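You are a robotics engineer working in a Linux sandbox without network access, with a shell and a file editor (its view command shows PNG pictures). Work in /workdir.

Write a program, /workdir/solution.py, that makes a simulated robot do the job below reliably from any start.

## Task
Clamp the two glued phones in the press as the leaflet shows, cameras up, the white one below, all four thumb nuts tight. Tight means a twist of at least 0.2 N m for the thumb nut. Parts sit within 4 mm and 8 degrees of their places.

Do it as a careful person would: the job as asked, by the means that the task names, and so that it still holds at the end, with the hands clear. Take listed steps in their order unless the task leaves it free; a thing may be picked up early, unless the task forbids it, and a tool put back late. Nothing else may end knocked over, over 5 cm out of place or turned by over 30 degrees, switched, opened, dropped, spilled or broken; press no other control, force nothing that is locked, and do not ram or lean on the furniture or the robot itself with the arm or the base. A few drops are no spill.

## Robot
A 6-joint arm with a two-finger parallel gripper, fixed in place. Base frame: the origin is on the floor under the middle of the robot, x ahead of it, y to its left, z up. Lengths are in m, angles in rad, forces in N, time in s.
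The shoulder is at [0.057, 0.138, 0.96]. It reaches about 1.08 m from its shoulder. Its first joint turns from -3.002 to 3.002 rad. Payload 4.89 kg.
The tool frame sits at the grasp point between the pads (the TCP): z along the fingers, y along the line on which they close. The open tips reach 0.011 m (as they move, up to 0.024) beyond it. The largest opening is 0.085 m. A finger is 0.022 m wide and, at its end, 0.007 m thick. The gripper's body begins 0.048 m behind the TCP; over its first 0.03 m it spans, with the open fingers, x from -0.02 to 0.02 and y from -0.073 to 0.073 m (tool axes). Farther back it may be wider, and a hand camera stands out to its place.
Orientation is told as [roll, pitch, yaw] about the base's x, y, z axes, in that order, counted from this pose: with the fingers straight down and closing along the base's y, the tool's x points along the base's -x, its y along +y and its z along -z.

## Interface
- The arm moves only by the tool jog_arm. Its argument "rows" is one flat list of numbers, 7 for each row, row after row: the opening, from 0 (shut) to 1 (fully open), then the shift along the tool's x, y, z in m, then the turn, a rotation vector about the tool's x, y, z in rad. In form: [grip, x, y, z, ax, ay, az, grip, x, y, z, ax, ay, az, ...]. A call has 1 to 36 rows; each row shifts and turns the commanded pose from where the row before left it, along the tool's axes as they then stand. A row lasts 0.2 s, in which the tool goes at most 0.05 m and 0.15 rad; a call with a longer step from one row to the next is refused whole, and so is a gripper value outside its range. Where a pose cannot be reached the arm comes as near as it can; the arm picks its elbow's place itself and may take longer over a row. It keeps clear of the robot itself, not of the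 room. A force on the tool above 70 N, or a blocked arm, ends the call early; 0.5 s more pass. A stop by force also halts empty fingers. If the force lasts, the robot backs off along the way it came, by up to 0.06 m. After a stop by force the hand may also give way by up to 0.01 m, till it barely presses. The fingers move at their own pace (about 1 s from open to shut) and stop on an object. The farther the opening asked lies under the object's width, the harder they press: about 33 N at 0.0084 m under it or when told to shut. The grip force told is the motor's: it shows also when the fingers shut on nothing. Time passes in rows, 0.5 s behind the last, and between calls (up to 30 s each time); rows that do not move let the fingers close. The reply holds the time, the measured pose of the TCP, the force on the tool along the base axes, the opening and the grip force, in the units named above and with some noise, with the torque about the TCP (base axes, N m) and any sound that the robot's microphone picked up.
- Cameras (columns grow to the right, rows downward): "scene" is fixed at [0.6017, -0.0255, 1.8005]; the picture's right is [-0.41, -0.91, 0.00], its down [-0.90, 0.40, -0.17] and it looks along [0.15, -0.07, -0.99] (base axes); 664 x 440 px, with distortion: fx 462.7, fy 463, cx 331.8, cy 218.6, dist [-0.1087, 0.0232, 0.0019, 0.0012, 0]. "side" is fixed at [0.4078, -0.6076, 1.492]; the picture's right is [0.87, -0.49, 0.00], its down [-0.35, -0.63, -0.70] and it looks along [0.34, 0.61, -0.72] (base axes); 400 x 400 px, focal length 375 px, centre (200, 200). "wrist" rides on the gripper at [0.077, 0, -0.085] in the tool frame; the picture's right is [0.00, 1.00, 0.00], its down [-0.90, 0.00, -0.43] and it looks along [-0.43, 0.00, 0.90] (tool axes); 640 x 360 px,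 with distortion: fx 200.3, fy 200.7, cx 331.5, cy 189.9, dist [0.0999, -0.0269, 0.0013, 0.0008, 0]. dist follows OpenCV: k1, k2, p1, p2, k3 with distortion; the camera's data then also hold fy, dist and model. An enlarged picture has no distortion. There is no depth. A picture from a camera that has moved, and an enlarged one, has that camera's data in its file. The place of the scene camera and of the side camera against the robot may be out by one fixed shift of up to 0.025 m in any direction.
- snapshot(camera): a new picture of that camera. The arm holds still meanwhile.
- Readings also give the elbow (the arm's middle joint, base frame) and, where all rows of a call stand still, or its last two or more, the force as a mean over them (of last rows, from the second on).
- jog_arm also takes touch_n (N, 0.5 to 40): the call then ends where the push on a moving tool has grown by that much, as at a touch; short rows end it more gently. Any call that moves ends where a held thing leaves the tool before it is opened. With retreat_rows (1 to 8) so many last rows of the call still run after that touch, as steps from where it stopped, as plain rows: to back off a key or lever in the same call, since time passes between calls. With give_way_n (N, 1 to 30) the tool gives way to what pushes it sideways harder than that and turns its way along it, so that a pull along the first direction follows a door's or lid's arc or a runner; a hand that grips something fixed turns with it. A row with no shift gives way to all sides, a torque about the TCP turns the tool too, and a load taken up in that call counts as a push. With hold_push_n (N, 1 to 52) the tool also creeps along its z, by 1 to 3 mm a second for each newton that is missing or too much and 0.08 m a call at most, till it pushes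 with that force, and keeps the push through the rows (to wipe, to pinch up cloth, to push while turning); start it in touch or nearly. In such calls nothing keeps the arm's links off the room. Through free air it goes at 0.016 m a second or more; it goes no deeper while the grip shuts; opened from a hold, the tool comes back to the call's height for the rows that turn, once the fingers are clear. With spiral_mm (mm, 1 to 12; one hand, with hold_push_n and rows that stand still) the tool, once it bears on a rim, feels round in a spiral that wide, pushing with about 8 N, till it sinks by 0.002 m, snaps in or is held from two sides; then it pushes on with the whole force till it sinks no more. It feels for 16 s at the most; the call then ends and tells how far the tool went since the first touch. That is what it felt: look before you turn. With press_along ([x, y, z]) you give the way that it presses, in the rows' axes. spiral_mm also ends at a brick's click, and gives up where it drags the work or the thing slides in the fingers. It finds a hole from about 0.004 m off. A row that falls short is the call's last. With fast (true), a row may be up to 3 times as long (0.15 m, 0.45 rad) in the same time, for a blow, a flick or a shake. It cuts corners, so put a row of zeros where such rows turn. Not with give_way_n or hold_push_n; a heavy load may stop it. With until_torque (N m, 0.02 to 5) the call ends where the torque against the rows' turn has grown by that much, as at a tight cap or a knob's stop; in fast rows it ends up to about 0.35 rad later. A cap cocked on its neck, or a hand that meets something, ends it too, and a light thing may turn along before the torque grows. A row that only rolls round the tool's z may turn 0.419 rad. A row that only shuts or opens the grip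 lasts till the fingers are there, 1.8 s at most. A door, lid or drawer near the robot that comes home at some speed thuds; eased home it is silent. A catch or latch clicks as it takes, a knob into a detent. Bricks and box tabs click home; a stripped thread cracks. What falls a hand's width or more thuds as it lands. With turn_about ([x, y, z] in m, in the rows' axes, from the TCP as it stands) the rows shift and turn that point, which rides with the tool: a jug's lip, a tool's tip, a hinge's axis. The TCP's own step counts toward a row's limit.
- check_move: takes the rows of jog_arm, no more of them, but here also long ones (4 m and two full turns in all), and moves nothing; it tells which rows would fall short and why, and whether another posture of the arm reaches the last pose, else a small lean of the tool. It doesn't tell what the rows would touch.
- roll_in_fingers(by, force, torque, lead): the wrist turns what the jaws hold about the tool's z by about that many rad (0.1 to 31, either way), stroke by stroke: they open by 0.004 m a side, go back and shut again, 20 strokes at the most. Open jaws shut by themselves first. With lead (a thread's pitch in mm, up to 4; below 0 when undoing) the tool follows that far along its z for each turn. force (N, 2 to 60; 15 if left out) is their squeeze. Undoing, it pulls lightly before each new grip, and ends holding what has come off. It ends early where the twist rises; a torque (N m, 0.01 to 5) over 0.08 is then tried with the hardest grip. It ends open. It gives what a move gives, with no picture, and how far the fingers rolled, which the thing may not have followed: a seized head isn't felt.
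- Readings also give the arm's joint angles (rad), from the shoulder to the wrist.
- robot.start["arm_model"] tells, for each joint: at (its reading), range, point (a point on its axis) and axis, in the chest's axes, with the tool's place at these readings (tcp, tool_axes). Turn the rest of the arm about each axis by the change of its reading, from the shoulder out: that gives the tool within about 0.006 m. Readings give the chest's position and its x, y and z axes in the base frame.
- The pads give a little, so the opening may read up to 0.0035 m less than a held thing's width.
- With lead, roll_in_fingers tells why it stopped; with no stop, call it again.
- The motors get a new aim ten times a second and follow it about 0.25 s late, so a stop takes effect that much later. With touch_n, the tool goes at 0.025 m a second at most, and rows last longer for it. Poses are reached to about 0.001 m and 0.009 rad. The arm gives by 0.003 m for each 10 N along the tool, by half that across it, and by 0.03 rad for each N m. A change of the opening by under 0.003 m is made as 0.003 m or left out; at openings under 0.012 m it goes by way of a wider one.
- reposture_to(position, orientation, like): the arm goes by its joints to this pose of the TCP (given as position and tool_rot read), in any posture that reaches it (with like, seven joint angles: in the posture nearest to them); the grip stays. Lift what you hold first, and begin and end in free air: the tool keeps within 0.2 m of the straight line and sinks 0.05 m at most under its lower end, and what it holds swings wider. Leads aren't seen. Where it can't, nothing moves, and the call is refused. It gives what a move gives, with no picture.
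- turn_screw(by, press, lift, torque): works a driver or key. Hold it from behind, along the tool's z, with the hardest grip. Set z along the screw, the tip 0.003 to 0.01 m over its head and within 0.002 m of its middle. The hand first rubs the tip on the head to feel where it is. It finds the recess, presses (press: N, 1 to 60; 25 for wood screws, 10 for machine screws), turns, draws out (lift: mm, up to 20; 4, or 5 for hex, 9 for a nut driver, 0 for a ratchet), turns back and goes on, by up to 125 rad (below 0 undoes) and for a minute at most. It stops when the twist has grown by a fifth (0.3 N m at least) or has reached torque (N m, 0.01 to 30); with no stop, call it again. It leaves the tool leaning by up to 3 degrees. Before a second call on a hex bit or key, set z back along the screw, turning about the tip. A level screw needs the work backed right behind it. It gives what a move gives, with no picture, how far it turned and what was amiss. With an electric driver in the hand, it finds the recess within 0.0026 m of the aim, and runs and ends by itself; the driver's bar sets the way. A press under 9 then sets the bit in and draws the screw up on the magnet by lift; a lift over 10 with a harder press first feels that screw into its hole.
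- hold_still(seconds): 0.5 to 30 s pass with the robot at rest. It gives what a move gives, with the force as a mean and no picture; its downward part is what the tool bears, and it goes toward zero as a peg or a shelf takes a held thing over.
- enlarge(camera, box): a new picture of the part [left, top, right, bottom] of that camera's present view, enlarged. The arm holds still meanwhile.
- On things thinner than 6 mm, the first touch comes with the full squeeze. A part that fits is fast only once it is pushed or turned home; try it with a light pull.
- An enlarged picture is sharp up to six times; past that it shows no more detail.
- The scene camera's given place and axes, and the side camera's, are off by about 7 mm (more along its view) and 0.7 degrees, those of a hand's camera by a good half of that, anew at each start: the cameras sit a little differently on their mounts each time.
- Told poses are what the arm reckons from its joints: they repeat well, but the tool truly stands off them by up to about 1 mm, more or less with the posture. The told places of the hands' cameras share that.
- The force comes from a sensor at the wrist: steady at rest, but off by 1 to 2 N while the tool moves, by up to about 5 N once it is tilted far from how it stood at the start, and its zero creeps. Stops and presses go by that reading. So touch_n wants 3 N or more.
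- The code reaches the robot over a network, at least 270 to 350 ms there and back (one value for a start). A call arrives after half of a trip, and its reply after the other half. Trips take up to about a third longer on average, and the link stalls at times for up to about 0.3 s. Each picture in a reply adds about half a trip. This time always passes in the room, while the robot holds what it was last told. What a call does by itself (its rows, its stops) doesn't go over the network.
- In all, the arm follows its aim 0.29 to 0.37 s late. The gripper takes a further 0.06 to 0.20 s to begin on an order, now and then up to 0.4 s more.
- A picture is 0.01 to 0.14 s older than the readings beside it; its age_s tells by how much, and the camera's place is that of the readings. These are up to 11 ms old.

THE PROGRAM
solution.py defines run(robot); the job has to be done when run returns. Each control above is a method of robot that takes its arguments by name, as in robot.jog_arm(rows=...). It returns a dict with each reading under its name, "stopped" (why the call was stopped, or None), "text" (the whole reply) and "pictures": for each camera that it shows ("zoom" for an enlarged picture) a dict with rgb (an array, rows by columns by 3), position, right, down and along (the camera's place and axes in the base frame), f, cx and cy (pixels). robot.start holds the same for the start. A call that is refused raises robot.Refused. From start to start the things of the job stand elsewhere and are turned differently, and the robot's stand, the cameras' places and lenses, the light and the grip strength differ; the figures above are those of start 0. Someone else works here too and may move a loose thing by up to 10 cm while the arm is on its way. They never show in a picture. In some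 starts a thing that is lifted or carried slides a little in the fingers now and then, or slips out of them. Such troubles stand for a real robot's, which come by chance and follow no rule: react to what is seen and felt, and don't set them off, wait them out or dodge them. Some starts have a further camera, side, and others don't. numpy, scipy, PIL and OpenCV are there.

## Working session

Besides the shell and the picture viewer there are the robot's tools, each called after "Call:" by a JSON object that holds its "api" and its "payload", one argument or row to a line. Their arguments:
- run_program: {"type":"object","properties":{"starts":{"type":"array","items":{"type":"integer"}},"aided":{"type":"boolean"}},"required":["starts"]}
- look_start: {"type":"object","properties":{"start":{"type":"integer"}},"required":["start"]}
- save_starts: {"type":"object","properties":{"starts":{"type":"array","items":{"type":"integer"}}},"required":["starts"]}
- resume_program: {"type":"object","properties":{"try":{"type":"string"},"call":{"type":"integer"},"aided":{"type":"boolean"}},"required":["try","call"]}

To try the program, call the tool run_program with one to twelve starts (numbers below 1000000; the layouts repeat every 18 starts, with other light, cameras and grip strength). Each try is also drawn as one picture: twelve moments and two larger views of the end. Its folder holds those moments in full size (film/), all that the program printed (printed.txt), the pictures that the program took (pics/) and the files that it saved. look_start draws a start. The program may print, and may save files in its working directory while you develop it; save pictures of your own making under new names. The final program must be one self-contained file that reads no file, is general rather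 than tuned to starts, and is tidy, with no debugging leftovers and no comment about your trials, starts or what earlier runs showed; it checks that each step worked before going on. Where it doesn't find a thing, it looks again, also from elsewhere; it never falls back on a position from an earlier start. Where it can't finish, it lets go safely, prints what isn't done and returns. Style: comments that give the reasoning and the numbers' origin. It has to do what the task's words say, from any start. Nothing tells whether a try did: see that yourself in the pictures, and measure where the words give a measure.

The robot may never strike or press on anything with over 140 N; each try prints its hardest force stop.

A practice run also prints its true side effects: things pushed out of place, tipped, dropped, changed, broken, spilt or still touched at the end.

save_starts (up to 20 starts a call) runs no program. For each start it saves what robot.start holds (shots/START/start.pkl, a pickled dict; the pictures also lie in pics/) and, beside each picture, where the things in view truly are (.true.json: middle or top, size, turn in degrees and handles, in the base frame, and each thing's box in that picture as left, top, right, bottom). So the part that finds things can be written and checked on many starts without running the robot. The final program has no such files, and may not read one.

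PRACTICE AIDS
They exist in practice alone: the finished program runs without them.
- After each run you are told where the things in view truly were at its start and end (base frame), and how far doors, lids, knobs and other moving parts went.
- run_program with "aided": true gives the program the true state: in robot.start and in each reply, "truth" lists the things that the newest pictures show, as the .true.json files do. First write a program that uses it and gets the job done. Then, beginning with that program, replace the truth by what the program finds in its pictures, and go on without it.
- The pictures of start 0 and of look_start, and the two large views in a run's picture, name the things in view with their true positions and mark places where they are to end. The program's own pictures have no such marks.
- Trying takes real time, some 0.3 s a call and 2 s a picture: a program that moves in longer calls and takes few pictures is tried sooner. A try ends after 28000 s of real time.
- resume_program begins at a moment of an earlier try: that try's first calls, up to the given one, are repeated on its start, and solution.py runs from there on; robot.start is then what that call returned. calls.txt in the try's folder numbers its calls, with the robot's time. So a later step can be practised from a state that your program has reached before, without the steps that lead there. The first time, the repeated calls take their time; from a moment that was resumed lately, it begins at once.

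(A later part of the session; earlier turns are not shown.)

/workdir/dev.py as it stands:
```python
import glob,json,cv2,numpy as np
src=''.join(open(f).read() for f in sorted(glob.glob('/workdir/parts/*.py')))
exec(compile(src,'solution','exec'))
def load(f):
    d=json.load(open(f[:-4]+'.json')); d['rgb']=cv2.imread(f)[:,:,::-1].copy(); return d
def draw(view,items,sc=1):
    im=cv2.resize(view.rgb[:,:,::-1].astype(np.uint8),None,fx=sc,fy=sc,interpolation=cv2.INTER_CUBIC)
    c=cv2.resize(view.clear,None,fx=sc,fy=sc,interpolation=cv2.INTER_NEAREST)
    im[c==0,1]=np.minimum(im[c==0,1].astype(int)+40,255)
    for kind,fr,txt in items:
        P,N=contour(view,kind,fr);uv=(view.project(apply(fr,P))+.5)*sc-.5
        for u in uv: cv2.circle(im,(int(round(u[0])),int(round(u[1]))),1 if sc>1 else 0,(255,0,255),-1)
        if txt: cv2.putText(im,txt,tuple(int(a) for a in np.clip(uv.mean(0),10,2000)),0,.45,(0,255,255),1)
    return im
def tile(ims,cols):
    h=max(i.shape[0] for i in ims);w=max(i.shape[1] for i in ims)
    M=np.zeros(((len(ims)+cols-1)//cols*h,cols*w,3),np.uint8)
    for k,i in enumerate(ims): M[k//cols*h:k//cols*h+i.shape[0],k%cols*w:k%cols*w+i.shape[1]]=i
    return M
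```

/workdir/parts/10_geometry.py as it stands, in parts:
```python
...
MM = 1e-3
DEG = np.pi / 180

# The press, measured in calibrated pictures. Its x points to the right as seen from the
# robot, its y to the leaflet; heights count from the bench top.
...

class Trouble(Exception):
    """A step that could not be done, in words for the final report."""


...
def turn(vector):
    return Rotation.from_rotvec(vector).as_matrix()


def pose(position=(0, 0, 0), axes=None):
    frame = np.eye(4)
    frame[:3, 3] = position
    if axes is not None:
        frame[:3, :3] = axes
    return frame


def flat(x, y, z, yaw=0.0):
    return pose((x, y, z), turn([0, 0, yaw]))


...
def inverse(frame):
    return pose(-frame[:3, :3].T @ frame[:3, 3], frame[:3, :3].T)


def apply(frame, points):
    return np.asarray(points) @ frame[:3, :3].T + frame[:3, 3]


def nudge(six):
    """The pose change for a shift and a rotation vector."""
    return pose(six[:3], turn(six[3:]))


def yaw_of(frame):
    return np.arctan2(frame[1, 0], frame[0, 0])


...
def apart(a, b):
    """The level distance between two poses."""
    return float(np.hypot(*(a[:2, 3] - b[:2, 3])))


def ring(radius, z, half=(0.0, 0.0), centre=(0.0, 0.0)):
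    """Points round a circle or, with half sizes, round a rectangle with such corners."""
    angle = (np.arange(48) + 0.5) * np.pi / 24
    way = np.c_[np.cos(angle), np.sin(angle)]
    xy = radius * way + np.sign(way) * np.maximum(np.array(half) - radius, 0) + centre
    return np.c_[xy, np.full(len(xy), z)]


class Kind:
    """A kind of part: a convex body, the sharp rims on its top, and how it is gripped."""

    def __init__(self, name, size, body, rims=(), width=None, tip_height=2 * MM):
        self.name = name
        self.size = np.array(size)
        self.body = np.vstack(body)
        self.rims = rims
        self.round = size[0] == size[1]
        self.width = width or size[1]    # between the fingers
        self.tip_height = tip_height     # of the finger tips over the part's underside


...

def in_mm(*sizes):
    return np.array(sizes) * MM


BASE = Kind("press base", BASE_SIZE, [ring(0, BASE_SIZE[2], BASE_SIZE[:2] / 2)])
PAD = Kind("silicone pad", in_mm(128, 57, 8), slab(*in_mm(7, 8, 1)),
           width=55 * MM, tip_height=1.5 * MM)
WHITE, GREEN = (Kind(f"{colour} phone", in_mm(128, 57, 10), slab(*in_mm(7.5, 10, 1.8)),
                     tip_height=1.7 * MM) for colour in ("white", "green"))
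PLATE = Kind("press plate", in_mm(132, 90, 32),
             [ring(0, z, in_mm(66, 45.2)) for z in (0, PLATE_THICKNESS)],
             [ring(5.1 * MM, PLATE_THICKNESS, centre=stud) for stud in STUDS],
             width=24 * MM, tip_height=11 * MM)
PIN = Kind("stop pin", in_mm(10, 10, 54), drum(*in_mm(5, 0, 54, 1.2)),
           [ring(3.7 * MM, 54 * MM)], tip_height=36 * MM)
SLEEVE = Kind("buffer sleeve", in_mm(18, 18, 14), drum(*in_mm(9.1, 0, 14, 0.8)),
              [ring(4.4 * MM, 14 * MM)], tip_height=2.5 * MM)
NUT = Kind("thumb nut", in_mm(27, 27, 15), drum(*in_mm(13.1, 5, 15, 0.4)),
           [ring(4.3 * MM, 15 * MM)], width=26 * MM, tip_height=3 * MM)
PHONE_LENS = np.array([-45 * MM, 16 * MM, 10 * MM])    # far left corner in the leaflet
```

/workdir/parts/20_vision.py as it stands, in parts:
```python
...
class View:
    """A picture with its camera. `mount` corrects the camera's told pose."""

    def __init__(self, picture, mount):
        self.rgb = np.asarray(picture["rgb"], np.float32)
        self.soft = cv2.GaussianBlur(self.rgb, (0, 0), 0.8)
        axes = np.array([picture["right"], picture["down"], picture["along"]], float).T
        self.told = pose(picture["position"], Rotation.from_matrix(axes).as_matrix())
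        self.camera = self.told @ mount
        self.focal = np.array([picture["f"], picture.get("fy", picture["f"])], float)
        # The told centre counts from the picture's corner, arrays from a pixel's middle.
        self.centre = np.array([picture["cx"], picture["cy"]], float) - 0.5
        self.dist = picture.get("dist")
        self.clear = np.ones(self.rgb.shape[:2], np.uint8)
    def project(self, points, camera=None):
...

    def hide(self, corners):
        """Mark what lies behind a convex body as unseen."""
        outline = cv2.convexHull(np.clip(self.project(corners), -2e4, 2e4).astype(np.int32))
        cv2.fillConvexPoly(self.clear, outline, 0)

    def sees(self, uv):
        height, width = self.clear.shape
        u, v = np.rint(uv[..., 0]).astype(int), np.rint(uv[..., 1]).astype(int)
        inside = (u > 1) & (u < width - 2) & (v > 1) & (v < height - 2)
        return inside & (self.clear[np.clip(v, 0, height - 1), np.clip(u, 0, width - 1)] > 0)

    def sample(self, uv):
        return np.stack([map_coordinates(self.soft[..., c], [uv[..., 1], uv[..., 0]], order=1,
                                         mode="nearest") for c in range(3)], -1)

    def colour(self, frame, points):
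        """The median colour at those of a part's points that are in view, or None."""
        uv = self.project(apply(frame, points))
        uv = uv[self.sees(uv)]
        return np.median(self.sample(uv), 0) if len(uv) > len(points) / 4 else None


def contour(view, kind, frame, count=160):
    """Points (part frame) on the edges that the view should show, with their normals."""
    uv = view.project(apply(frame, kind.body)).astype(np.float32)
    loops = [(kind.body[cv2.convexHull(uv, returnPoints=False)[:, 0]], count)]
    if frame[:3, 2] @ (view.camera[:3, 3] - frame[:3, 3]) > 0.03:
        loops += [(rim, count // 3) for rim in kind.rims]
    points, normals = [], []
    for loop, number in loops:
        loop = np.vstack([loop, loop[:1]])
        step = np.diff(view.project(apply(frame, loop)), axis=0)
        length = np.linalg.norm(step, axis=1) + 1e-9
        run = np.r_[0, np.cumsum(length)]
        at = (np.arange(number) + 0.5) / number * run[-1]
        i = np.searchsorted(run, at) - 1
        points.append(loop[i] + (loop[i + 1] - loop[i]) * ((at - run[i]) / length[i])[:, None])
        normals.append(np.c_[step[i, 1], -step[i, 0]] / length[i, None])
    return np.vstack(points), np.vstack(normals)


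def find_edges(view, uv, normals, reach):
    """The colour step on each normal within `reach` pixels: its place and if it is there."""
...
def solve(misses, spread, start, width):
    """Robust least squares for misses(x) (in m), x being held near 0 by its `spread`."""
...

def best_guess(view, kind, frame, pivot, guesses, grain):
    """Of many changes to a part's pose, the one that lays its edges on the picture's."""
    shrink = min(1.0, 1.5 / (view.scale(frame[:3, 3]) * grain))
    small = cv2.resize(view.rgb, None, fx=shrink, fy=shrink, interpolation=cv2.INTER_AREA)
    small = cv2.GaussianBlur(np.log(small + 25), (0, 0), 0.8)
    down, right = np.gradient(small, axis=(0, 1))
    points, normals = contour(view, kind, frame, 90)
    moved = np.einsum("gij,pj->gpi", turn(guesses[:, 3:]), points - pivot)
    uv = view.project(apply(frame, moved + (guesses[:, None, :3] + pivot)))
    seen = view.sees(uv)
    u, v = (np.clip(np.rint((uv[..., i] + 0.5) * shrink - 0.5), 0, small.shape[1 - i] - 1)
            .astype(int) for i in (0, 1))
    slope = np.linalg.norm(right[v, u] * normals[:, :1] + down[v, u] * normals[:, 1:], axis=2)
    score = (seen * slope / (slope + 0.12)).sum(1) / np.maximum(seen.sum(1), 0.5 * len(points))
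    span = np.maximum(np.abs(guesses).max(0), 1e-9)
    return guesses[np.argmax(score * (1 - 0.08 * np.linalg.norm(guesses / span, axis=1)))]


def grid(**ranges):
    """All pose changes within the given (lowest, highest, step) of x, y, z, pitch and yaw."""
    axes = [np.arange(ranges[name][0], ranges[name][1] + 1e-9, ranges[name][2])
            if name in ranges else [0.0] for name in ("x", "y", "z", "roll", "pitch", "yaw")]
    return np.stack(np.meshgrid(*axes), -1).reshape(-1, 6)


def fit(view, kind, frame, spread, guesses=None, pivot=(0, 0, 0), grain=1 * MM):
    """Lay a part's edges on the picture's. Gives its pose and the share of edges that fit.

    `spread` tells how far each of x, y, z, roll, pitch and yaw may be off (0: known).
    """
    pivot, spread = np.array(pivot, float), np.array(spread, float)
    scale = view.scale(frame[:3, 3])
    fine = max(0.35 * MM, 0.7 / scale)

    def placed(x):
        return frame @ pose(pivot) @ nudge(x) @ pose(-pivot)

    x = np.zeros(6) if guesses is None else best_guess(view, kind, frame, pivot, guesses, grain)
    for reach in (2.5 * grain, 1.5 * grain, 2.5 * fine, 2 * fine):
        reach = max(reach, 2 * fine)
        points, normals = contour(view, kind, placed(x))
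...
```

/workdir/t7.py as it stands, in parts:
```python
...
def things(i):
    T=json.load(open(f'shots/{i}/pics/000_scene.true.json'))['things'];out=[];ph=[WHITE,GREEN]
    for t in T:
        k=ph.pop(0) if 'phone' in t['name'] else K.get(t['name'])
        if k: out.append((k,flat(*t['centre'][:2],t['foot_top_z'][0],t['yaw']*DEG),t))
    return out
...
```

```bash
cd /workdir && python3 - <<'EOF'
p='/workdir/parts/10_geometry.py';s=open(p).read()
a=s.index("class Kind:");
s=s[:a]+'''def in_mm(*sizes):
    return np.array(sizes) * MM


def slab(radius, height, bevel):
    return [ring(radius - inset, z, in_mm(64, 28.5) - inset)
            for z, inset in ((0, bevel), (bevel, 0), (height - bevel, 0), (height, bevel))]


def drum(radius, low, high, bevel):
    return [ring(radius - inset, z)
            for z, inset in ((low, bevel), (low + bevel, 0), (high - bevel, 0), (high, bevel))]


def block(size, *levels):
    return [ring(0, z, np.array(size[:2]) / 2) for z in levels]


class Kind:
    """A kind of part: its convex body, the sharp rims on its top, and how it is gripped."""

    def __init__(self, name, tint, size, body, rims=(), width=None, tip_height=None):
        self.name = name
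        self.tint = tint
        self.size = size
        self.body = np.vstack(body)
        self.rims = rims
        self.round = size[0] == size[1]
        self.width = width or size[1]    # as the gripper reads it
        self.tip_height = tip_height     # of the finger tips over the part's underside


# ---------------------------------------------------------------- the kit

# All sizes are measured in calibrated hand camera pictures. The press's x points to the
# right as seen from the robot, its y to the leaflet; heights count from the bench top.
BASE_SIZE = in_mm(180.3, 100.3, 18)
PIN_HOLES = in_mm((-70, 0, 6), (70, 0, 6))                 # where a seated pin's foot is
RACK_SIZE = in_mm(80, 28, 20)
RACK_HOLES = in_mm((-20, 0, 4), (20, 0, 4))
STUDS = in_mm((48, 33.5), (-48, -33.5), (-48, 33.5), (48, -33.5))    # in crosswise order
STUD_RADIUS = 4 * MM
STUD_TOP = 93 * MM
THREAD_PITCH = 1.25 * MM                                   # M8
PLATE_THICKNESS = 6 * MM
PHONE_LENS = in_mm(-45, 16, 10)                            # far left corner in the leaflet

BASE = Kind("press base", "grey", BASE_SIZE, block(BASE_SIZE, BASE_SIZE[2]))
RACK = Kind("pin rack", "dark", RACK_SIZE, block(RACK_SIZE, 0, RACK_SIZE[2]))
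PAD = Kind("silicone pad", "red", in_mm(128, 57, 8), slab(*in_mm(7, 8, 1)),
           width=55 * MM, tip_height=1.5 * MM)
WHITE, GREEN = (Kind(f"{tint} phone", tint, in_mm(128, 57, 10), slab(*in_mm(7.5, 10, 1.8)),
                     tip_height=1.7 * MM) for tint in ("white", "green"))
PLATE = Kind("press plate", "dark", in_mm(132, 90, 32), block(in_mm(132, 90.4), 0, PLATE_THICKNESS),
             [ring(5.1 * MM, PLATE_THICKNESS, centre=stud) for stud in STUDS],
             width=24 * MM, tip_height=11 * MM)
PIN = Kind("stop pin", "brass", in_mm(10, 10, 54), drum(*in_mm(5, 0, 54, 1.2)),
           [ring(3.7 * MM, 54 * MM)], tip_height=36 * MM)
SLEEVE = Kind("buffer sleeve", "brass", in_mm(18, 18, 14), drum(*in_mm(9.1, 0, 14, 0.8)),
              [ring(4.4 * MM, 14 * MM)], tip_height=2.5 * MM)
NUT = Kind("thumb nut", "brass", in_mm(27, 27, 15), drum(*in_mm(13.1, 5, 15, 0.4)),
           [ring(4.3 * MM, 15 * MM)], width=26 * MM, tip_height=3 * MM)
'''
a=s.index("# The press, measured");b=s.index("class Trouble")
s=s[:a].rstrip()+"\n\n\n"+s[b:]
open(p,'w').write(s)
p='/workdir/parts/20_vision.py';s=open(p).read()
s=s.replace('''    """A picture with its camera. `mount` corrects the camera's told pose."""

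    def __init__(self, picture, mount):
        self.rgb = np.asarray(picture["rgb"], np.float32)
''','''    """A picture with its camera. `mount` corrects the told pose, `gain` the colour cast."""

    def __init__(self, picture, mount, gain=1.0):
        self.rgb = (picture["rgb"] * gain).astype(np.float32)
''')
open(p,'w').write(s)
EOF
cat > parts/30_finding.py <<'EOF'
# ---------------------------------------------------------------- finding parts

# Each camera is balanced so that the blue mat has this colour. Then the ranges of
# ln(red / green), ln(green / blue) and the mean ln(level) below tell the parts apart.
MAT_COLOUR = np.array([60, 84, 113])
TINTS = {
    "blue": ((-0.6, -0.16), (-0.6, -0.13), (3.5, 5.4)),
    "grey": ((-0.12, 0.12), (-0.12, 0.14), (4.15, 6.5)),
    "white": ((-0.07, 0.06), (-0.07, 0.09), (5.0, 6.5)),
    "dark": ((-0.17, 0.12), (-0.17, 0.14), (1.0, 4.15)),
    "red": ((0.55, 1.5), (0.0, 0.8), (3.3, 5.4)),
    "green": ((-1.3, -0.28), (0.1, 0.7), (3.5, 5.4)),
    "brass": ((0.07, 0.45), (0.42, 2.5), (3.2, 5.7)),
}


def likeness(rgb, tint):
    """How well colours match a tint, from 0 to 1."""
    log = np.log(rgb + 6.0)
    values = (log[..., 0] - log[..., 1], log[..., 1] - log[..., 2], log.mean(-1))
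    like = 1.0
    for value, (low, high), blur in zip(values, TINTS[tint], (0.06, 0.08, 0.2)):
        like = like * np.clip(np.minimum(value - low, high - value) / blur + 0.5, 0, 1)
    return like


def mat_pixels(view):
    """The largest blue patch of a picture."""
    _, labels, stats, _ = cv2.connectedComponentsWithStats(
        (likeness(view.soft, "blue") > 0.5).astype(np.uint8))
    if len(stats) < 2 or stats[1:, cv2.CC_STAT_AREA].max() < 0.01 * labels.size:
        return None
    return labels == 1 + np.argmax(stats[1:, cv2.CC_STAT_AREA])


def tint_share(view, kind, frame):
    """The share of a part's face that has the part's tint in a view."""
    middle = kind.body.mean(0)
    points = middle + (kind.body - middle) * np.where(np.arange(len(kind.body)) % 2, 0.55, 0.8)[:, None]
    uv = view.project(apply(frame, points))
    uv = uv[view.sees(uv)]
    return float(likeness(view.sample(uv), kind.tint).mean()) if len(uv) > 10 else 0.0


def tint_map(views, tint, centre, half, cell):
    """A level square seen from above: its points, and their likeness to a tint."""
    ticks = np.arange(-half, half, cell)
    x, y = np.meshgrid(ticks, ticks)
    points = np.stack([x, y, np.zeros_like(x)], -1) + centre
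    total, count = np.zeros_like(x), np.zeros_like(x)
    for view in views:
        uv = view.project(points).clip(-10, 1e4).astype(np.float32)
        seen = view.sees(uv)
        total += seen * likeness(cv2.remap(view.soft, uv[..., 0], uv[..., 1], cv2.INTER_LINEAR), tint)
        count += seen
    return points, (total / np.maximum(count, 1)).astype(np.float32)


def patches(views, kind, rest, centre, half):
    """Poses at which a patch of a part's tint has the part's outline, the best first.

    `rest` is the part's pose when it lies on a bench at the origin.
    """
    cell = 2.5 * MM if kind.size[1] > 0.04 else 1.5 * MM
    body = apply(rest, kind.body)
    points, like = tint_map(views, kind.tint, centre + [0, 0, body[:, 2].mean()], half, cell)
    yaws = np.arange(0, np.pi, np.pi if kind.round and abs(rest[2, 2]) > 0.9 else 6 * DEG)
    radius = int(np.linalg.norm(body[:, :2], axis=1).max() / cell) + 6
    scores = []
    for yaw in yaws:
        outline = apply(flat(0, 0, 0, yaw), body)[:, :2] / cell + radius
        outside = np.ones((2 * radius + 1,) * 2, np.uint8)
        cv2.fillConvexPoly(outside, cv2.convexHull(np.rint(outline).astype(np.int32)), 0)
        gap = cv2.distanceTransform(outside, cv2.DIST_L2, 3)
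        inside, band = gap == 0, (gap > 1.5) & (gap < 4.5)
        scores.append(cv2.filter2D(like, -1, inside / inside.sum() - band / band.sum()))
    score, best = np.max(scores, 0), np.argmax(scores, 0)
    found = []
    while score.max() > 0.3 and len(found) < 24:
        row, column = np.unravel_index(np.argmax(score), score.shape)
        found.append(flat(*points[row, column, :2], centre[2], yaws[best[row, column]]) @ rest)
        cv2.circle(score, (int(column), int(row)), int(0.8 * kind.size[1] / cell) + 2, 0, -1)
    return found


def refine(view, kind, frame, leeway, depth=1 * MM):
    """Fit a resting part that may be `leeway` off. Gives its pose and a score up to 1."""
    level = flat(*frame[:3, 3], yaw_of(frame) if abs(frame[2, 2]) > 0.7 else 0)
    grain = max(1 * MM, 1 / view.scale(frame[:3, 3]), leeway / 10)
    ranges = {name: (-leeway, leeway, grain) for name in "xy"}
    turns = not kind.round or abs(frame[2, 2]) < 0.9
    if turns:
        ranges["yaw"] = (-6 * DEG, 6 * DEG, 1.5 * DEG)
    frame, share = fit(view, kind, frame, [leeway, leeway, depth, 0, 0, 0.1 * turns],
                       grid(**ranges), level, grain)
    return frame, share * min(1.0, 0.25 + 1.5 * tint_share(view, kind, frame))


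def find(views, kind, centre, half, rest=np.eye(4), depth=2 * MM):
    """All parts of a kind within `half` of a point of the bench, as (score, pose)."""
    found = []
    for frame in patches(views, kind, rest, centre, half):
        view = max(views, key=lambda view: view.margin(frame[:3, 3]))
        frame, score = refine(view, kind, frame, 6 * MM, depth)
        if score > 0.3:
            found.append((score, frame))
    return sorted(found, key=lambda sighting: -sighting[0])
EOF
python3 - <<'EOF'
p='/workdir/parts/20_vision.py';s=open(p).read()
a=s.index("def best_guess");
s=s[:a]+'''def best_guess(view, kind, frame, pivot, guesses, grain):
    """Of many changes to a part's pose, the one that lays its edges on the picture's."""
    shrink = min(1.0, 1.5 / (view.scale(frame[:3, 3]) * grain))
    small = cv2.resize(view.rgb, None, fx=shrink, fy=shrink, interpolation=cv2.INTER_AREA)
    small = cv2.GaussianBlur(np.log(small + 25), (0, 0), 0.8)
    down, right = np.gradient(small, axis=(0, 1))
    points, normals = contour(view, kind, frame, 90)
    points = apply(inverse(pivot) @ frame, points)
    moved = np.einsum("gij,pj->gpi", turn(guesses[:, 3:]), points) + guesses[:, None, :3]
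    uv = view.project(apply(pivot, moved))
    seen = view.sees(uv)
    u, v = (np.clip(np.rint((uv[..., i] + 0.5) * shrink - 0.5), 0, small.shape[1 - i] - 1)
            .astype(int) for i in (0, 1))
    slope = np.linalg.norm(right[v, u] * normals[:, :1] + down[v, u] * normals[:, 1:], axis=2)
    score = (seen * slope / (slope + 0.12)).sum(1) / np.maximum(seen.sum(1), 0.5 * len(points))
    span = np.maximum(np.abs(guesses).max(0), 1e-9)
    return guesses[np.argmax(score * (1 - 0.08 * np.linalg.norm(guesses / span, axis=1)))]


def grid(**ranges):
    """All pose changes within the given (lowest, highest, step) of x, y, z, pitch and yaw."""
    axes = [np.arange(ranges[name][0], ranges[name][1] + 1e-9, ranges[name][2])
            if name in ranges else [0.0] for name in ("x", "y", "z", "roll", "pitch", "yaw")]
    return np.stack(np.meshgrid(*axes), -1).reshape(-1, 6)


def fit(view, kind, frame, spread, guesses, pivot, grain=1 * MM):
    """Lay a part's edges on the picture's. Gives its pose and the share of edges that fit.

    The part is moved along and about the axes of `pivot`: first by the best of `guesses`,
    then finely. `spread` tells how far off each of the six may be (0: known).
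    """
    scale = view.scale(frame[:3, 3])
    fine = max(0.35 * MM, 0.7 / scale)

    def placed(x):
        return pivot @ nudge(x) @ inverse(pivot) @ frame

    x = best_guess(view, kind, frame, pivot, guesses, grain)
    for reach in (2.5 * grain, 1.5 * grain, 2.5 * fine, 2 * fine):
        reach = max(reach, 2 * fine)
        points, normals = contour(view, kind, placed(x))
        uv = view.project(apply(placed(x), points))
        seen = view.sees(uv)
        edges, found = find_edges(view, uv, normals, reach * scale)
        if found.sum() < 20:
            return frame, 0.0

        def misses(y):
            off = view.project(apply(placed(y), points[found])) - edges[found]
            return (off * normals[found]).sum(1) / scale

        x = solve(misses, np.array(spread, float), x, reach / 4)
    return placed(x), float((np.abs(misses(x)) < fine).sum() / max(seen.sum(), 0.45 * len(seen)))
'''
s=s.replace('''    def hide(self, corners):''','''    def margin(self, point):
        """How far inside the picture's border a point is seen, in pixels."""
        uv = self.project(point)
        return min(*uv, *(self.clear.shape[::-1] - uv))

    def hide(self, corners):''')
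s=s.replace("loops += [(rim, count // 3) for rim in kind.rims]","loops += [(rim, count // 3 // len(kind.rims)) for rim in kind.rims]")
open(p,'w').write(s)
EOF
cat > t8.py <<'EOF'
from t7 import *
import time,sys
np.set_printoptions(precision=2,suppress=True,linewidth=200)
for i in range(1,7):
    p=load(f'runs/009_start{i}/pics/002_scene.png') if i else None
    v=View(p,np.eye(4));m=mat_pixels(v);gain=MAT_COLOUR/np.median(v.rgb[m],0)
    V=[View(load(f),np.eye(4),gain) for f in sorted(glob.glob(f'runs/009_start{i}/pics/*zoom.png'))[:4]]
    T=things(i);mid=np.mean([F[:3,3] for k,F,t in T],0);mid[2]=.73
    b=find([View(p,np.eye(4),gain)],BASE,mid,.3,depth=.03);print(i,'base',[(round(q,2),np.round(F[:3,3],3),round(yaw_of(F)/DEG)) for q,F in b])
    B=b[0][1]
    for k in (RACK,PAD,WHITE,GREEN,PLATE,SLEEVE,NUT):
        t=time.time();f=find(V,k,B[:3,3],.5);o=[]
        for q,F in f:
            d,n=min((apart(F,G),kk.name) for kk,G,tt in T)
            uv=(inverse(B)@F)[:2,3]
            o.append(f'{q:.2f}'+('' if n==k.name and d<.04 else f'!{n[-5:]}' if d<.04 else f'?({uv[0]:.2f},{uv[1]:.2f})'))
        print('  ',k.name,*o,'%.1fs'%(time.time()-t))
EOF
python3 t8.py
```

```text
1 base [(0.97, array([ 0.78, -0.02,  0.74]), 90), (0.53, array([ 0.99, -0.2 ,  0.68]), 91), (0.53, array([0.98, 0.03, 0.69]), 91), (0.47, array([ 0.98, -0.06,  0.7 ]), 90), (0.44, array([0.98, 0.12, 0.7 ]), 90), (0.41, array([ 0.78, -0.1 ,  0.73]), 91), (0.39, array([0.78, 0.06, 0.73]), 90), (0.39, array([ 0.63, -0.24,  0.75]), 92), (0.35, array([0.61, 0.32, 0.74]), 90)]
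   pin rack 0.81!p pin 0.52?(-0.20,-0.08) 0.51?(-0.19,-0.04) 0.48!plate 0.48!plate 0.47!plate 0.47?(-0.22,-0.02) 0.42!p pin 0.41!plate 0.41!plate 0.40!plate 0.40?(-0.15,-0.20) 0.38?(-0.18,-0.05) 0.37?(-0.18,-0.21) 0.31!p pin 1.7s
   silicone pad 1.00 0.89 0.86 0.44?(0.36,0.00) 0.43?(0.35,0.10) 0.35?(0.22,0.10) 0.33 0.7s
   white phone 0.95 0.47?(-0.17,-0.26) 0.39?(-0.15,0.16) 0.38?(-0.25,0.17) 0.33?(-0.01,-0.23) 0.32?(-0.07,-0.26) 0.31?(0.04,-0.22) 0.9s
   green phone 0.56 0.35?(-0.18,0.07) 0.5s
   press plate 0.92 0.4s
   buffer sleeve 0.92 0.92 0.90 0.77 0.55?(0.11,-0.24) 0.38?(0.00,-0.24) 0.33!b nut 0.4s
   thumb nut 0.79 0.75 0.71 0.70 0.46!leeve 0.42!leeve 0.42!leeve 0.38!leeve 0.3s
2 base [(0.97, array([0.74, 0.01, 0.75]), 90), (0.59, array([0.93, 0.11, 0.71]), 90), (0.58, array([0.94, 0.02, 0.71]), 90), (0.51, array([0.58, 0.36, 0.7 ]), 0), (0.5, array([ 0.6 , -0.22,  0.71]), 90), (0.45, array([ 0.74, -0.07,  0.74]), 90), (0.41, array([0.75, 0.36, 0.75]), 0), (0.41, array([0.74, 0.09, 0.74]), 90), (0.34, array([0.67, 0.35, 0.75]), 0)]
   pin rack 0.91!p pin 0.59?(-0.29,-0.04) 0.55!plate 0.53?(-0.19,-0.08) 0.53?(-0.25,-0.02) 0.49!plate 0.48!plate 0.46!p pin 0.45!p pin 0.43!plate 0.35?(0.26,-0.39) 0.34?(-0.19,-0.19) 0.34?(-0.30,-0.05) 1.7s
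   silicone pad 1.00 1.00 0.72 0.49?(0.22,0.15) 0.47?(0.37,-0.42) 0.44?(0.30,-0.41) 0.42?(0.12,0.16) 0.41?(0.40,-0.40) 0.41?(0.37,-0.04) 0.39?(0.37,0.06) 0.35?(0.13,0.06) 0.34?(0.23,0.07) 0.7s
   white phone 0.84 0.55?(0.15,-0.42) 0.54?(-0.25,0.15) 0.53?(0.15,-0.22) 0.46 0.45?(-0.46,-0.19) 0.37?(-0.05,-0.43) 0.37?(0.08,-0.43) 0.35?(-0.24,-0.34) 0.35?(-0.01,-0.21) 0.34?(-0.26,-0.28) 0.34?(-0.14,-0.32) 0.33?(-0.05,-0.27) 0.32?(-0.02,-0.32) 0.31?(0.04,-0.21) 1.0s
   green phone 0.56 0.31?(-0.15,0.06) 0.5s
   press plate 0.90 0.5s
   buffer sleeve 0.93 0.85 0.79 0.78 0.49?(0.07,-0.24) 0.46!b nut 0.45?(-0.45,-0.03) 0.43?(-0.04,-0.24) 0.38?(-0.17,-0.21) 0.37!b nut 0.36!p pin 0.35?(-0.22,-0.21) 0.34!b nut 0.30!b nut 0.5s
   thumb nut 0.82 0.79 0.68 0.65 0.36!leeve 0.4s
3 base [(0.99, array([ 0.78, -0.2 ,  0.75]), 90), (0.49, array([ 0.98, -0.15,  0.71]), 91), (0.47, array([ 0.98, -0.07,  0.72]), 90), (0.44, array([ 0.63, -0.44,  0.7 ]), 84), (0.42, array([0.98, 0.03, 0.71]), 91), (0.42, array([ 0.78, -0.11,  0.75]), 91), (0.38, array([ 0.78, -0.28,  0.75]), 90), (0.35, array([0.72, 0.15, 0.73]), 0), (0.32, array([0.48, 0.16, 0.74]), 0)]
   pin rack 0.82!p pin 0.53?(-0.28,-0.05) 0.50?(-0.23,-0.02) 0.47!plate 0.47!plate 0.46!plate 0.46!p pin 0.45?(-0.26,-0.01) 0.42?(-0.27,-0.02) 0.40?(-0.19,-0.20) 0.39!plate 0.39?(-0.15,-0.20) 0.38?(-0.27,-0.07) 0.37!p pin 0.35?(-0.18,-0.20) 0.31?(-0.23,-0.11) 0.30?(-0.05,-0.21) 1.6s
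   silicone pad 0.97 0.74 0.71 0.39?(0.35,-0.08) 0.36 0.35?(0.33,-0.17) 0.7s
   white phone 0.99 0.57?(-0.43,-0.21) 0.54?(-0.22,-0.26) 0.44 0.42?(-0.28,0.18) 0.38?(-0.41,-0.03) 0.36?(-0.32,0.25) 0.31?(-0.12,-0.27) 0.7s
   green phone 0.72 0.39?(-0.26,0.07) 0.31 0.5s
   press plate 0.90 0.5s
   buffer sleeve 0.95 0.89 0.85 0.76 0.55?(0.10,-0.26) 0.43?(-0.00,-0.25) 0.35!p pin 0.31!b nut 0.30?(-0.04,-0.23) 0.5s
   thumb nut 0.82 0.80 0.79 0.72 0.46!leeve 0.43!leeve 0.41!leeve 0.40!leeve 0.3s
4 base [(0.98, array([ 0.51, -0.61,  0.75]), 45), (0.54, array([ 0.72, -0.67,  0.74]), 45), (0.49, array([ 0.67, -0.74,  0.71]), 45), (0.45, array([ 0.18, -0.78,  0.72]), 135), (0.44, array([ 0.45, -0.67,  0.75]), 44), (0.44, array([ 0.57, -0.55,  0.75]), 45), (0.4, array([ 0.23, -0.62,  0.67]), 48), (0.35, array([ 0.53, -0.85,  0.74]), 52), (0.33, array([ 0.27, -0.85,  0.74]), 133)]
   pin rack 0.89!p pin 0.55!p pin 0.54?(-0.18,-0.22) 0.51?(-0.29,-0.03) 0.50?(-0.21,-0.05) 0.49?(-0.22,0.01) 0.49!plate 0.49!plate 0.47?(-0.19,-0.01) 0.46?(-0.05,0.55) 0.37?(-0.59,-0.02) 0.34!p pin 0.31?(0.07,0.51) 1.6s
   silicone pad 1.00 0.88 0.70 0.45?(0.15,0.19) 0.43?(0.12,0.10) 0.38?(0.23,0.10) 0.34?(0.32,0.15) 0.33?(0.27,-0.04) 0.31?(0.17,-0.03) 0.6s
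   white phone 1.00 0.56?(-0.23,-0.31) 0.51?(-0.42,0.25) 0.49?(-0.25,0.18) 0.43?(-0.45,-0.21) 0.42?(-0.09,-0.49) 0.37?(-0.13,-0.28) 0.31?(-0.42,-0.02) 0.7s
   green phone 0.76 0.32?(-0.14,0.07) 0.31?(-0.25,0.08) 0.5s
   press plate 0.92 0.32?(0.14,0.55) 0.5s
   buffer sleeve 0.97 0.95 0.85 0.70 0.48?(-0.02,-0.24) 0.47?(0.09,-0.24) 0.47?(-0.46,-0.03) 0.44!b nut 0.41!p pin 0.38?(-0.22,-0.23) 0.37?(-0.16,-0.23) 0.37!b nut 0.33!b nut 0.4s
   thumb nut 0.85 0.79 0.78 0.77 0.41!leeve 0.41!leeve 0.40!leeve 0.3s
5 base [(0.97, array([ 0.79, -0.13,  0.74]), 91), (0.53, array([ 0.98, -0.13,  0.7 ]), 90), (0.47, array([ 0.78, -0.05,  0.74]), 91), (0.47, array([ 0.97, -0.01,  0.72]), 90), (0.42, array([ 0.79, -0.22,  0.74]), 90), (0.41, array([0.97, 0.08, 0.73]), 91), (0.38, array([ 1.02, -0.4 ,  0.71]), 1), (0.36, array([ 0.56, -0.3 ,  0.72]), 115), (0.36, array([0.63, 0.21, 0.73]), 1), (0.33, array([ 0.96, -0.2 ,  0.73]), 84)]
   pin rack 0.89!p pin 0.53!p pin 0.52!plate 0.51?(-0.16,-0.07) 0.51!plate 0.51?(-0.18,-0.03) 0.51!p pin 0.47?(-0.25,-0.05) 0.47!plate 0.46!plate 0.44?(0.32,0.49) 0.40?(0.27,0.44) 0.39?(-0.42,0.14) 0.36?(0.36,-0.47) 0.36?(0.30,0.47) 1.5s
   silicone pad 1.00 1.00 0.98 0.51?(0.33,-0.42) 0.46?(0.16,0.06) 0.45?(0.27,0.16) 0.43?(0.30,-0.39) 0.42?(0.18,0.19) 0.41?(0.25,0.07) 0.41?(0.39,-0.38) 0.38?(0.18,-0.04) 0.38?(0.28,-0.04) 0.7s
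   white phone 0.72 0.53?(-0.46,-0.18) 0.49?(-0.25,-0.27) 0.39?(-0.15,-0.34) 0.36?(-0.15,-0.28) 0.34?(-0.03,-0.36) 0.34?(-0.42,-0.02) 0.33?(-0.30,0.25) 0.30?(-0.26,-0.42) 0.9s
   green phone 0.95 0.46?(-0.25,0.08) 0.44?(-0.16,0.09) 0.4s
   press plate 0.93 0.33?(0.27,0.48) 0.5s
   buffer sleeve 0.85 0.83 0.81 0.72 0.47!b nut 0.43?(0.08,-0.30) 0.41?(-0.45,-0.03) 0.41?(-0.03,-0.27) 0.40!b nut 0.39!b nut 0.36!p pin 0.35!b nut 0.32!p pin 0.4s
   thumb nut 0.77 0.66 0.66 0.63 0.39!leeve 0.36!leeve 0.34!leeve 0.3s
6 base [(0.96, array([ 0.73, -0.03,  0.74]), 90), (0.51, array([ 0.93, -0.17,  0.7 ]), 90), (0.47, array([ 0.93, -0.26,  0.71]), 90), (0.44, array([ 0.92, -0.06,  0.74]), 90), (0.43, array([0.92, 0.09, 0.75]), 90), (0.39, array([ 0.73, -0.11,  0.74]), 90), (0.38, array([0.73, 0.06, 0.74]), 89), (0.38, array([0.92, 0.18, 0.73]), 90), (0.38, array([0.42, 0.23, 0.73]), 0), (0.33, array([ 0.54, -0.26,  0.71]), 90)]
   pin rack 0.88!p pin 0.53?(-0.25,-0.04) 0.51?(-0.21,-0.02) 0.51?(-0.15,-0.08) 0.49!plate 0.49!plate 0.47?(-0.17,-0.05) 0.43?(-0.22,0.46) 0.42!p pin 0.40?(-0.24,0.49) 0.39!plate 0.38?(0.05,0.50) 0.38?(-0.25,0.46) 0.35?(0.04,0.47) 0.33!p pin 0.31?(-0.25,-0.22) 1.6s
   silicone pad 1.00 0.99 0.96 0.46?(0.31,-0.02) 0.44?(0.38,-0.39) 0.43?(0.24,-0.24) 0.43?(0.31,0.07) 0.43?(0.32,-0.23) 0.39?(0.28,0.21) 0.39?(0.20,0.16) 0.38?(0.42,-0.43) 0.7s
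   white phone 1.00 0.49?(-0.28,0.15) 0.47?(-0.29,-0.32) 0.46?(-0.29,-0.39) 0.46?(-0.47,-0.33) 0.44?(-0.20,0.20) 0.42?(-0.46,-0.28) 0.41?(-0.44,-0.21) 0.40?(-0.28,-0.25) 0.38?(-0.30,-0.47) 0.36?(-0.25,-0.36) 0.34?(-0.08,-0.24) 0.8s
   green phone 0.91 0.43?(-0.13,0.06) 0.41?(-0.23,0.06) 0.5s
   press plate 0.93 0.5s
   buffer sleeve 0.92 0.89 0.88 0.81 0.53?(-0.46,-0.03) 0.52!p pin 0.44!p pin 0.42!b nut 0.38!b nut 0.37?(0.03,-0.25) 0.37?(-0.08,-0.25) 0.36?(-0.27,-0.20) 0.36?(-0.27,-0.24) 0.34?(-0.22,-0.23) 0.4s
   thumb nut 0.90 0.82 0.76 0.69 0.42!leeve 0.42!leeve 0.3s
```

```bash
cd /workdir && python3 - <<'EOF'
p='/workdir/parts/30_finding.py';s=open(p).read()
s=s.replace('''        found.append(flat(*points[row, column, :2], centre[2], yaws[best[row, column]]) @ rest)
        cv2.circle(score, (int(column), int(row)), int(0.8 * kind.size[1] / cell) + 2, 0, -1)
''','''        frame = flat(*points[row, column, :2], centre[2], yaws[best[row, column]]) @ rest
        found.append((float(score[row, column]), frame))
        # No second part can have its middle within twice this one's outline.
        outline = (2 * apply(frame, kind.body) - frame[:3, 3] - points[0, 0])[:, :2] / cell
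        cv2.fillConvexPoly(score, cv2.convexHull(np.rint(outline).astype(np.int32)), 0)
''')
s=s.replace('''    for frame in patches(views, kind, rest, centre, half):''','''    for match, frame in patches(views, kind, rest, centre, half):''')
s=s.replace("found.append((score, frame))\n    return sorted","found.append(((score,match), frame))\n    return sorted").replace("-sighting[0])","-sighting[0][0]*sighting[0][1])")
open(p,'w').write(s)
s=open('t8.py').read()
s=s.replace("round(q,2)","np.round(q,2)").replace("f'{q:.2f}'","f'{q[0]:.2f}/{q[1]:.2f}'").replace("B=b[0][1]","B=b[0][1]@flat(0,0,0,np.pi)").replace("for q,F in f:","for q,F in f[:{RACK:3,PAD:5,SLEEVE:7,NUT:6}.get(k,3)]:").replace("for q,F in b]","for q,F in b[:2]]")
open('t8.py','w').write(s)
EOF
python3 t8.py
```

```text
1 base [(array([0.98, 0.97]), array([ 0.78, -0.02,  0.74]), 90), (array([0.53, 0.46]), array([ 0.99, -0.2 ,  0.68]), 91)]
   pin rack 0.81/0.77!p pin 0.52/0.48?(0.20,0.08) 0.51/0.46?(0.19,0.04) 1.2s
   silicone pad 1.00/0.94 0.89/0.96 0.38/0.67 0.5s
   white phone 0.95/0.86 0.47/0.42?(0.17,0.26) 0.33/0.43?(0.01,0.23) 0.6s
   green phone 0.56/0.87 0.4s
   press plate 0.92/0.93 0.4s
   buffer sleeve 0.92/0.89 0.92/0.87 0.90/0.79 0.77/0.73 0.55/0.57?(-0.11,0.24) 0.33/0.59!b nut 0.38/0.42?(-0.00,0.24) 0.4s
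   thumb nut 0.75/0.81 0.79/0.75 0.71/0.74 0.70/0.73 0.42/0.45!leeve 0.42/0.45!leeve 0.3s
2 base [(array([0.98, 0.96]), array([0.74, 0.01, 0.75]), 90), (array([0.51, 0.69]), array([0.58, 0.36, 0.7 ]), 0)]
   pin rack 0.91/0.73!p pin 0.59/0.52?(0.29,0.04) 0.53/0.53?(0.19,0.08) 1.2s
   silicone pad 1.00/0.96 1.00/0.92 0.72/0.92 0.44/0.46?(-0.30,0.41) 0.41/0.41?(-0.40,0.40) 0.5s
   white phone 0.84/0.88 0.45/0.53?(0.46,0.19) 0.55/0.36?(-0.15,0.42) 0.7s
   green phone 0.56/0.89 0.4s
   press plate 0.90/0.92 0.5s
   buffer sleeve 0.93/0.88 0.79/0.88 0.85/0.80 0.78/0.82 0.46/0.67!b nut 0.49/0.56?(-0.07,0.24) 0.37/0.73!b nut 0.4s
   thumb nut 0.79/0.85 0.82/0.77 0.68/0.76 0.65/0.76 0.36/0.40!leeve 0.3s
3 base [(array([0.99, 0.97]), array([ 0.78, -0.2 ,  0.75]), 90), (array([0.49, 0.38]), array([ 0.98, -0.15,  0.71]), 91)]
   pin rack 0.82/0.77!p pin 0.53/0.52?(0.28,0.05) 0.47/0.50!plate 1.1s
   silicone pad 0.97/0.93 0.74/0.92 0.71/0.93 0.5s
   white phone 0.99/0.69 0.57/0.39?(0.43,0.21) 0.54/0.40?(0.22,0.26) 0.6s
   green phone 0.72/0.88 0.4s
   press plate 0.90/0.94 0.4s
   buffer sleeve 0.95/0.89 0.89/0.87 0.85/0.82 0.76/0.79 0.55/0.60?(-0.10,0.26) 0.31/0.69!b nut 0.43/0.45?(0.00,0.25) 0.4s
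   thumb nut 0.82/0.75 0.80/0.74 0.79/0.74 0.72/0.76 0.46/0.42!leeve 0.41/0.47!leeve 0.3s
4 base [(array([0.98, 0.95]), array([ 0.51, -0.61,  0.75]), 45), (array([0.54, 0.5 ]), array([ 0.72, -0.67,  0.74]), 45)]
   pin rack 0.89/0.74!p pin 0.54/0.54?(0.18,0.22) 0.49/0.51!plate 1.3s
   silicone pad 1.00/0.92 0.88/0.93 0.70/0.93 0.4s
   white phone 1.00/0.82 0.51/0.36?(0.42,-0.25) 0.56/0.32?(0.23,0.31) 0.5s
   green phone 0.76/0.87 0.4s
   press plate 0.92/0.91 0.32/0.41?(-0.14,-0.55) 0.5s
   buffer sleeve 0.95/0.87 0.97/0.79 0.85/0.87 0.70/0.81 0.44/0.72!b nut 0.47/0.65?(0.46,0.03) 0.37/0.75!b nut 0.4s
   thumb nut 0.85/0.75 0.77/0.75 0.79/0.69 0.78/0.70 0.41/0.44!leeve 0.41/0.44!leeve 0.3s
5 base [(array([0.98, 0.99]), array([ 0.79, -0.13,  0.74]), 91), (array([0.36, 0.63]), array([0.63, 0.21, 0.73]), 1)]
   pin rack 0.89/0.77!p pin 0.51/0.55?(0.16,0.07) 0.47/0.56?(0.25,0.05) 1.2s
   silicone pad 0.98/0.93 1.00/0.91 1.00/0.90 0.51/0.44?(-0.33,0.42) 0.5s
   white phone 0.72/0.74 0.53/0.32?(0.46,0.18) 0.39/0.36?(0.15,0.34) 0.6s
   green phone 0.95/0.89 0.4s
   press plate 0.93/0.89 0.33/0.54?(-0.27,-0.48) 0.4s
   buffer sleeve 0.85/0.86 0.83/0.83 0.81/0.83 0.72/0.90 0.47/0.74!b nut 0.40/0.76!b nut 0.39/0.74!b nut 0.3s
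   thumb nut 0.77/0.76 0.66/0.78 0.66/0.77 0.63/0.73 0.39/0.44!leeve 0.36/0.40!leeve 0.3s
6 base [(array([0.96, 0.98]), array([ 0.73, -0.03,  0.74]), 90), (array([0.48, 0.4 ]), array([ 0.93, -0.26,  0.71]), 90)]
   pin rack 0.88/0.72!p pin 0.53/0.52?(0.25,0.04) 0.51/0.53?(0.15,0.08) 1.3s
   silicone pad 1.00/0.94 0.99/0.94 0.96/0.94 0.44/0.51?(-0.38,0.39) 0.4s
   white phone 1.00/0.73 0.48/0.43?(0.47,0.34) 0.47/0.43?(0.29,0.32) 0.5s
   green phone 0.91/0.87 0.4s
   press plate 0.93/0.90 0.4s
   buffer sleeve 0.89/0.93 0.88/0.90 0.92/0.83 0.81/0.92 0.53/0.64?(0.46,0.03) 0.42/0.70!b nut 0.38/0.71!b nut 0.4s
   thumb nut 0.90/0.78 0.82/0.75 0.76/0.72 0.69/0.75 0.42/0.50!leeve 0.42/0.44!leeve 0.3s
```

```bash
cd /workdir && cat > t9.py <<'EOF'
from t7 import *
i=1
p=load(f'runs/009_start{i}/pics/002_scene.png');v=View(p,np.eye(4));m=mat_pixels(v);gain=MAT_COLOUR/np.median(v.rgb[m],0)
V=[View(load(f),np.eye(4),gain) for f in sorted(glob.glob(f'runs/009_start{i}/pics/*zoom.png'))[:4]]
it=[]
for k in (RACK,PAD,WHITE,GREEN,PLATE,SLEEVE,NUT):
    for q,F in find(V,k,np.array([.78,-.02,.74]),.5):
        if q[0]*q[1]>.24: it.append((k,F,'%.2f'%(q[0]*q[1])))
cv2.imwrite('v/a.png',tile([draw(v,it,1.3) for v in V],2))
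EOF
python3 t9.py
```

```text
(no output)
```

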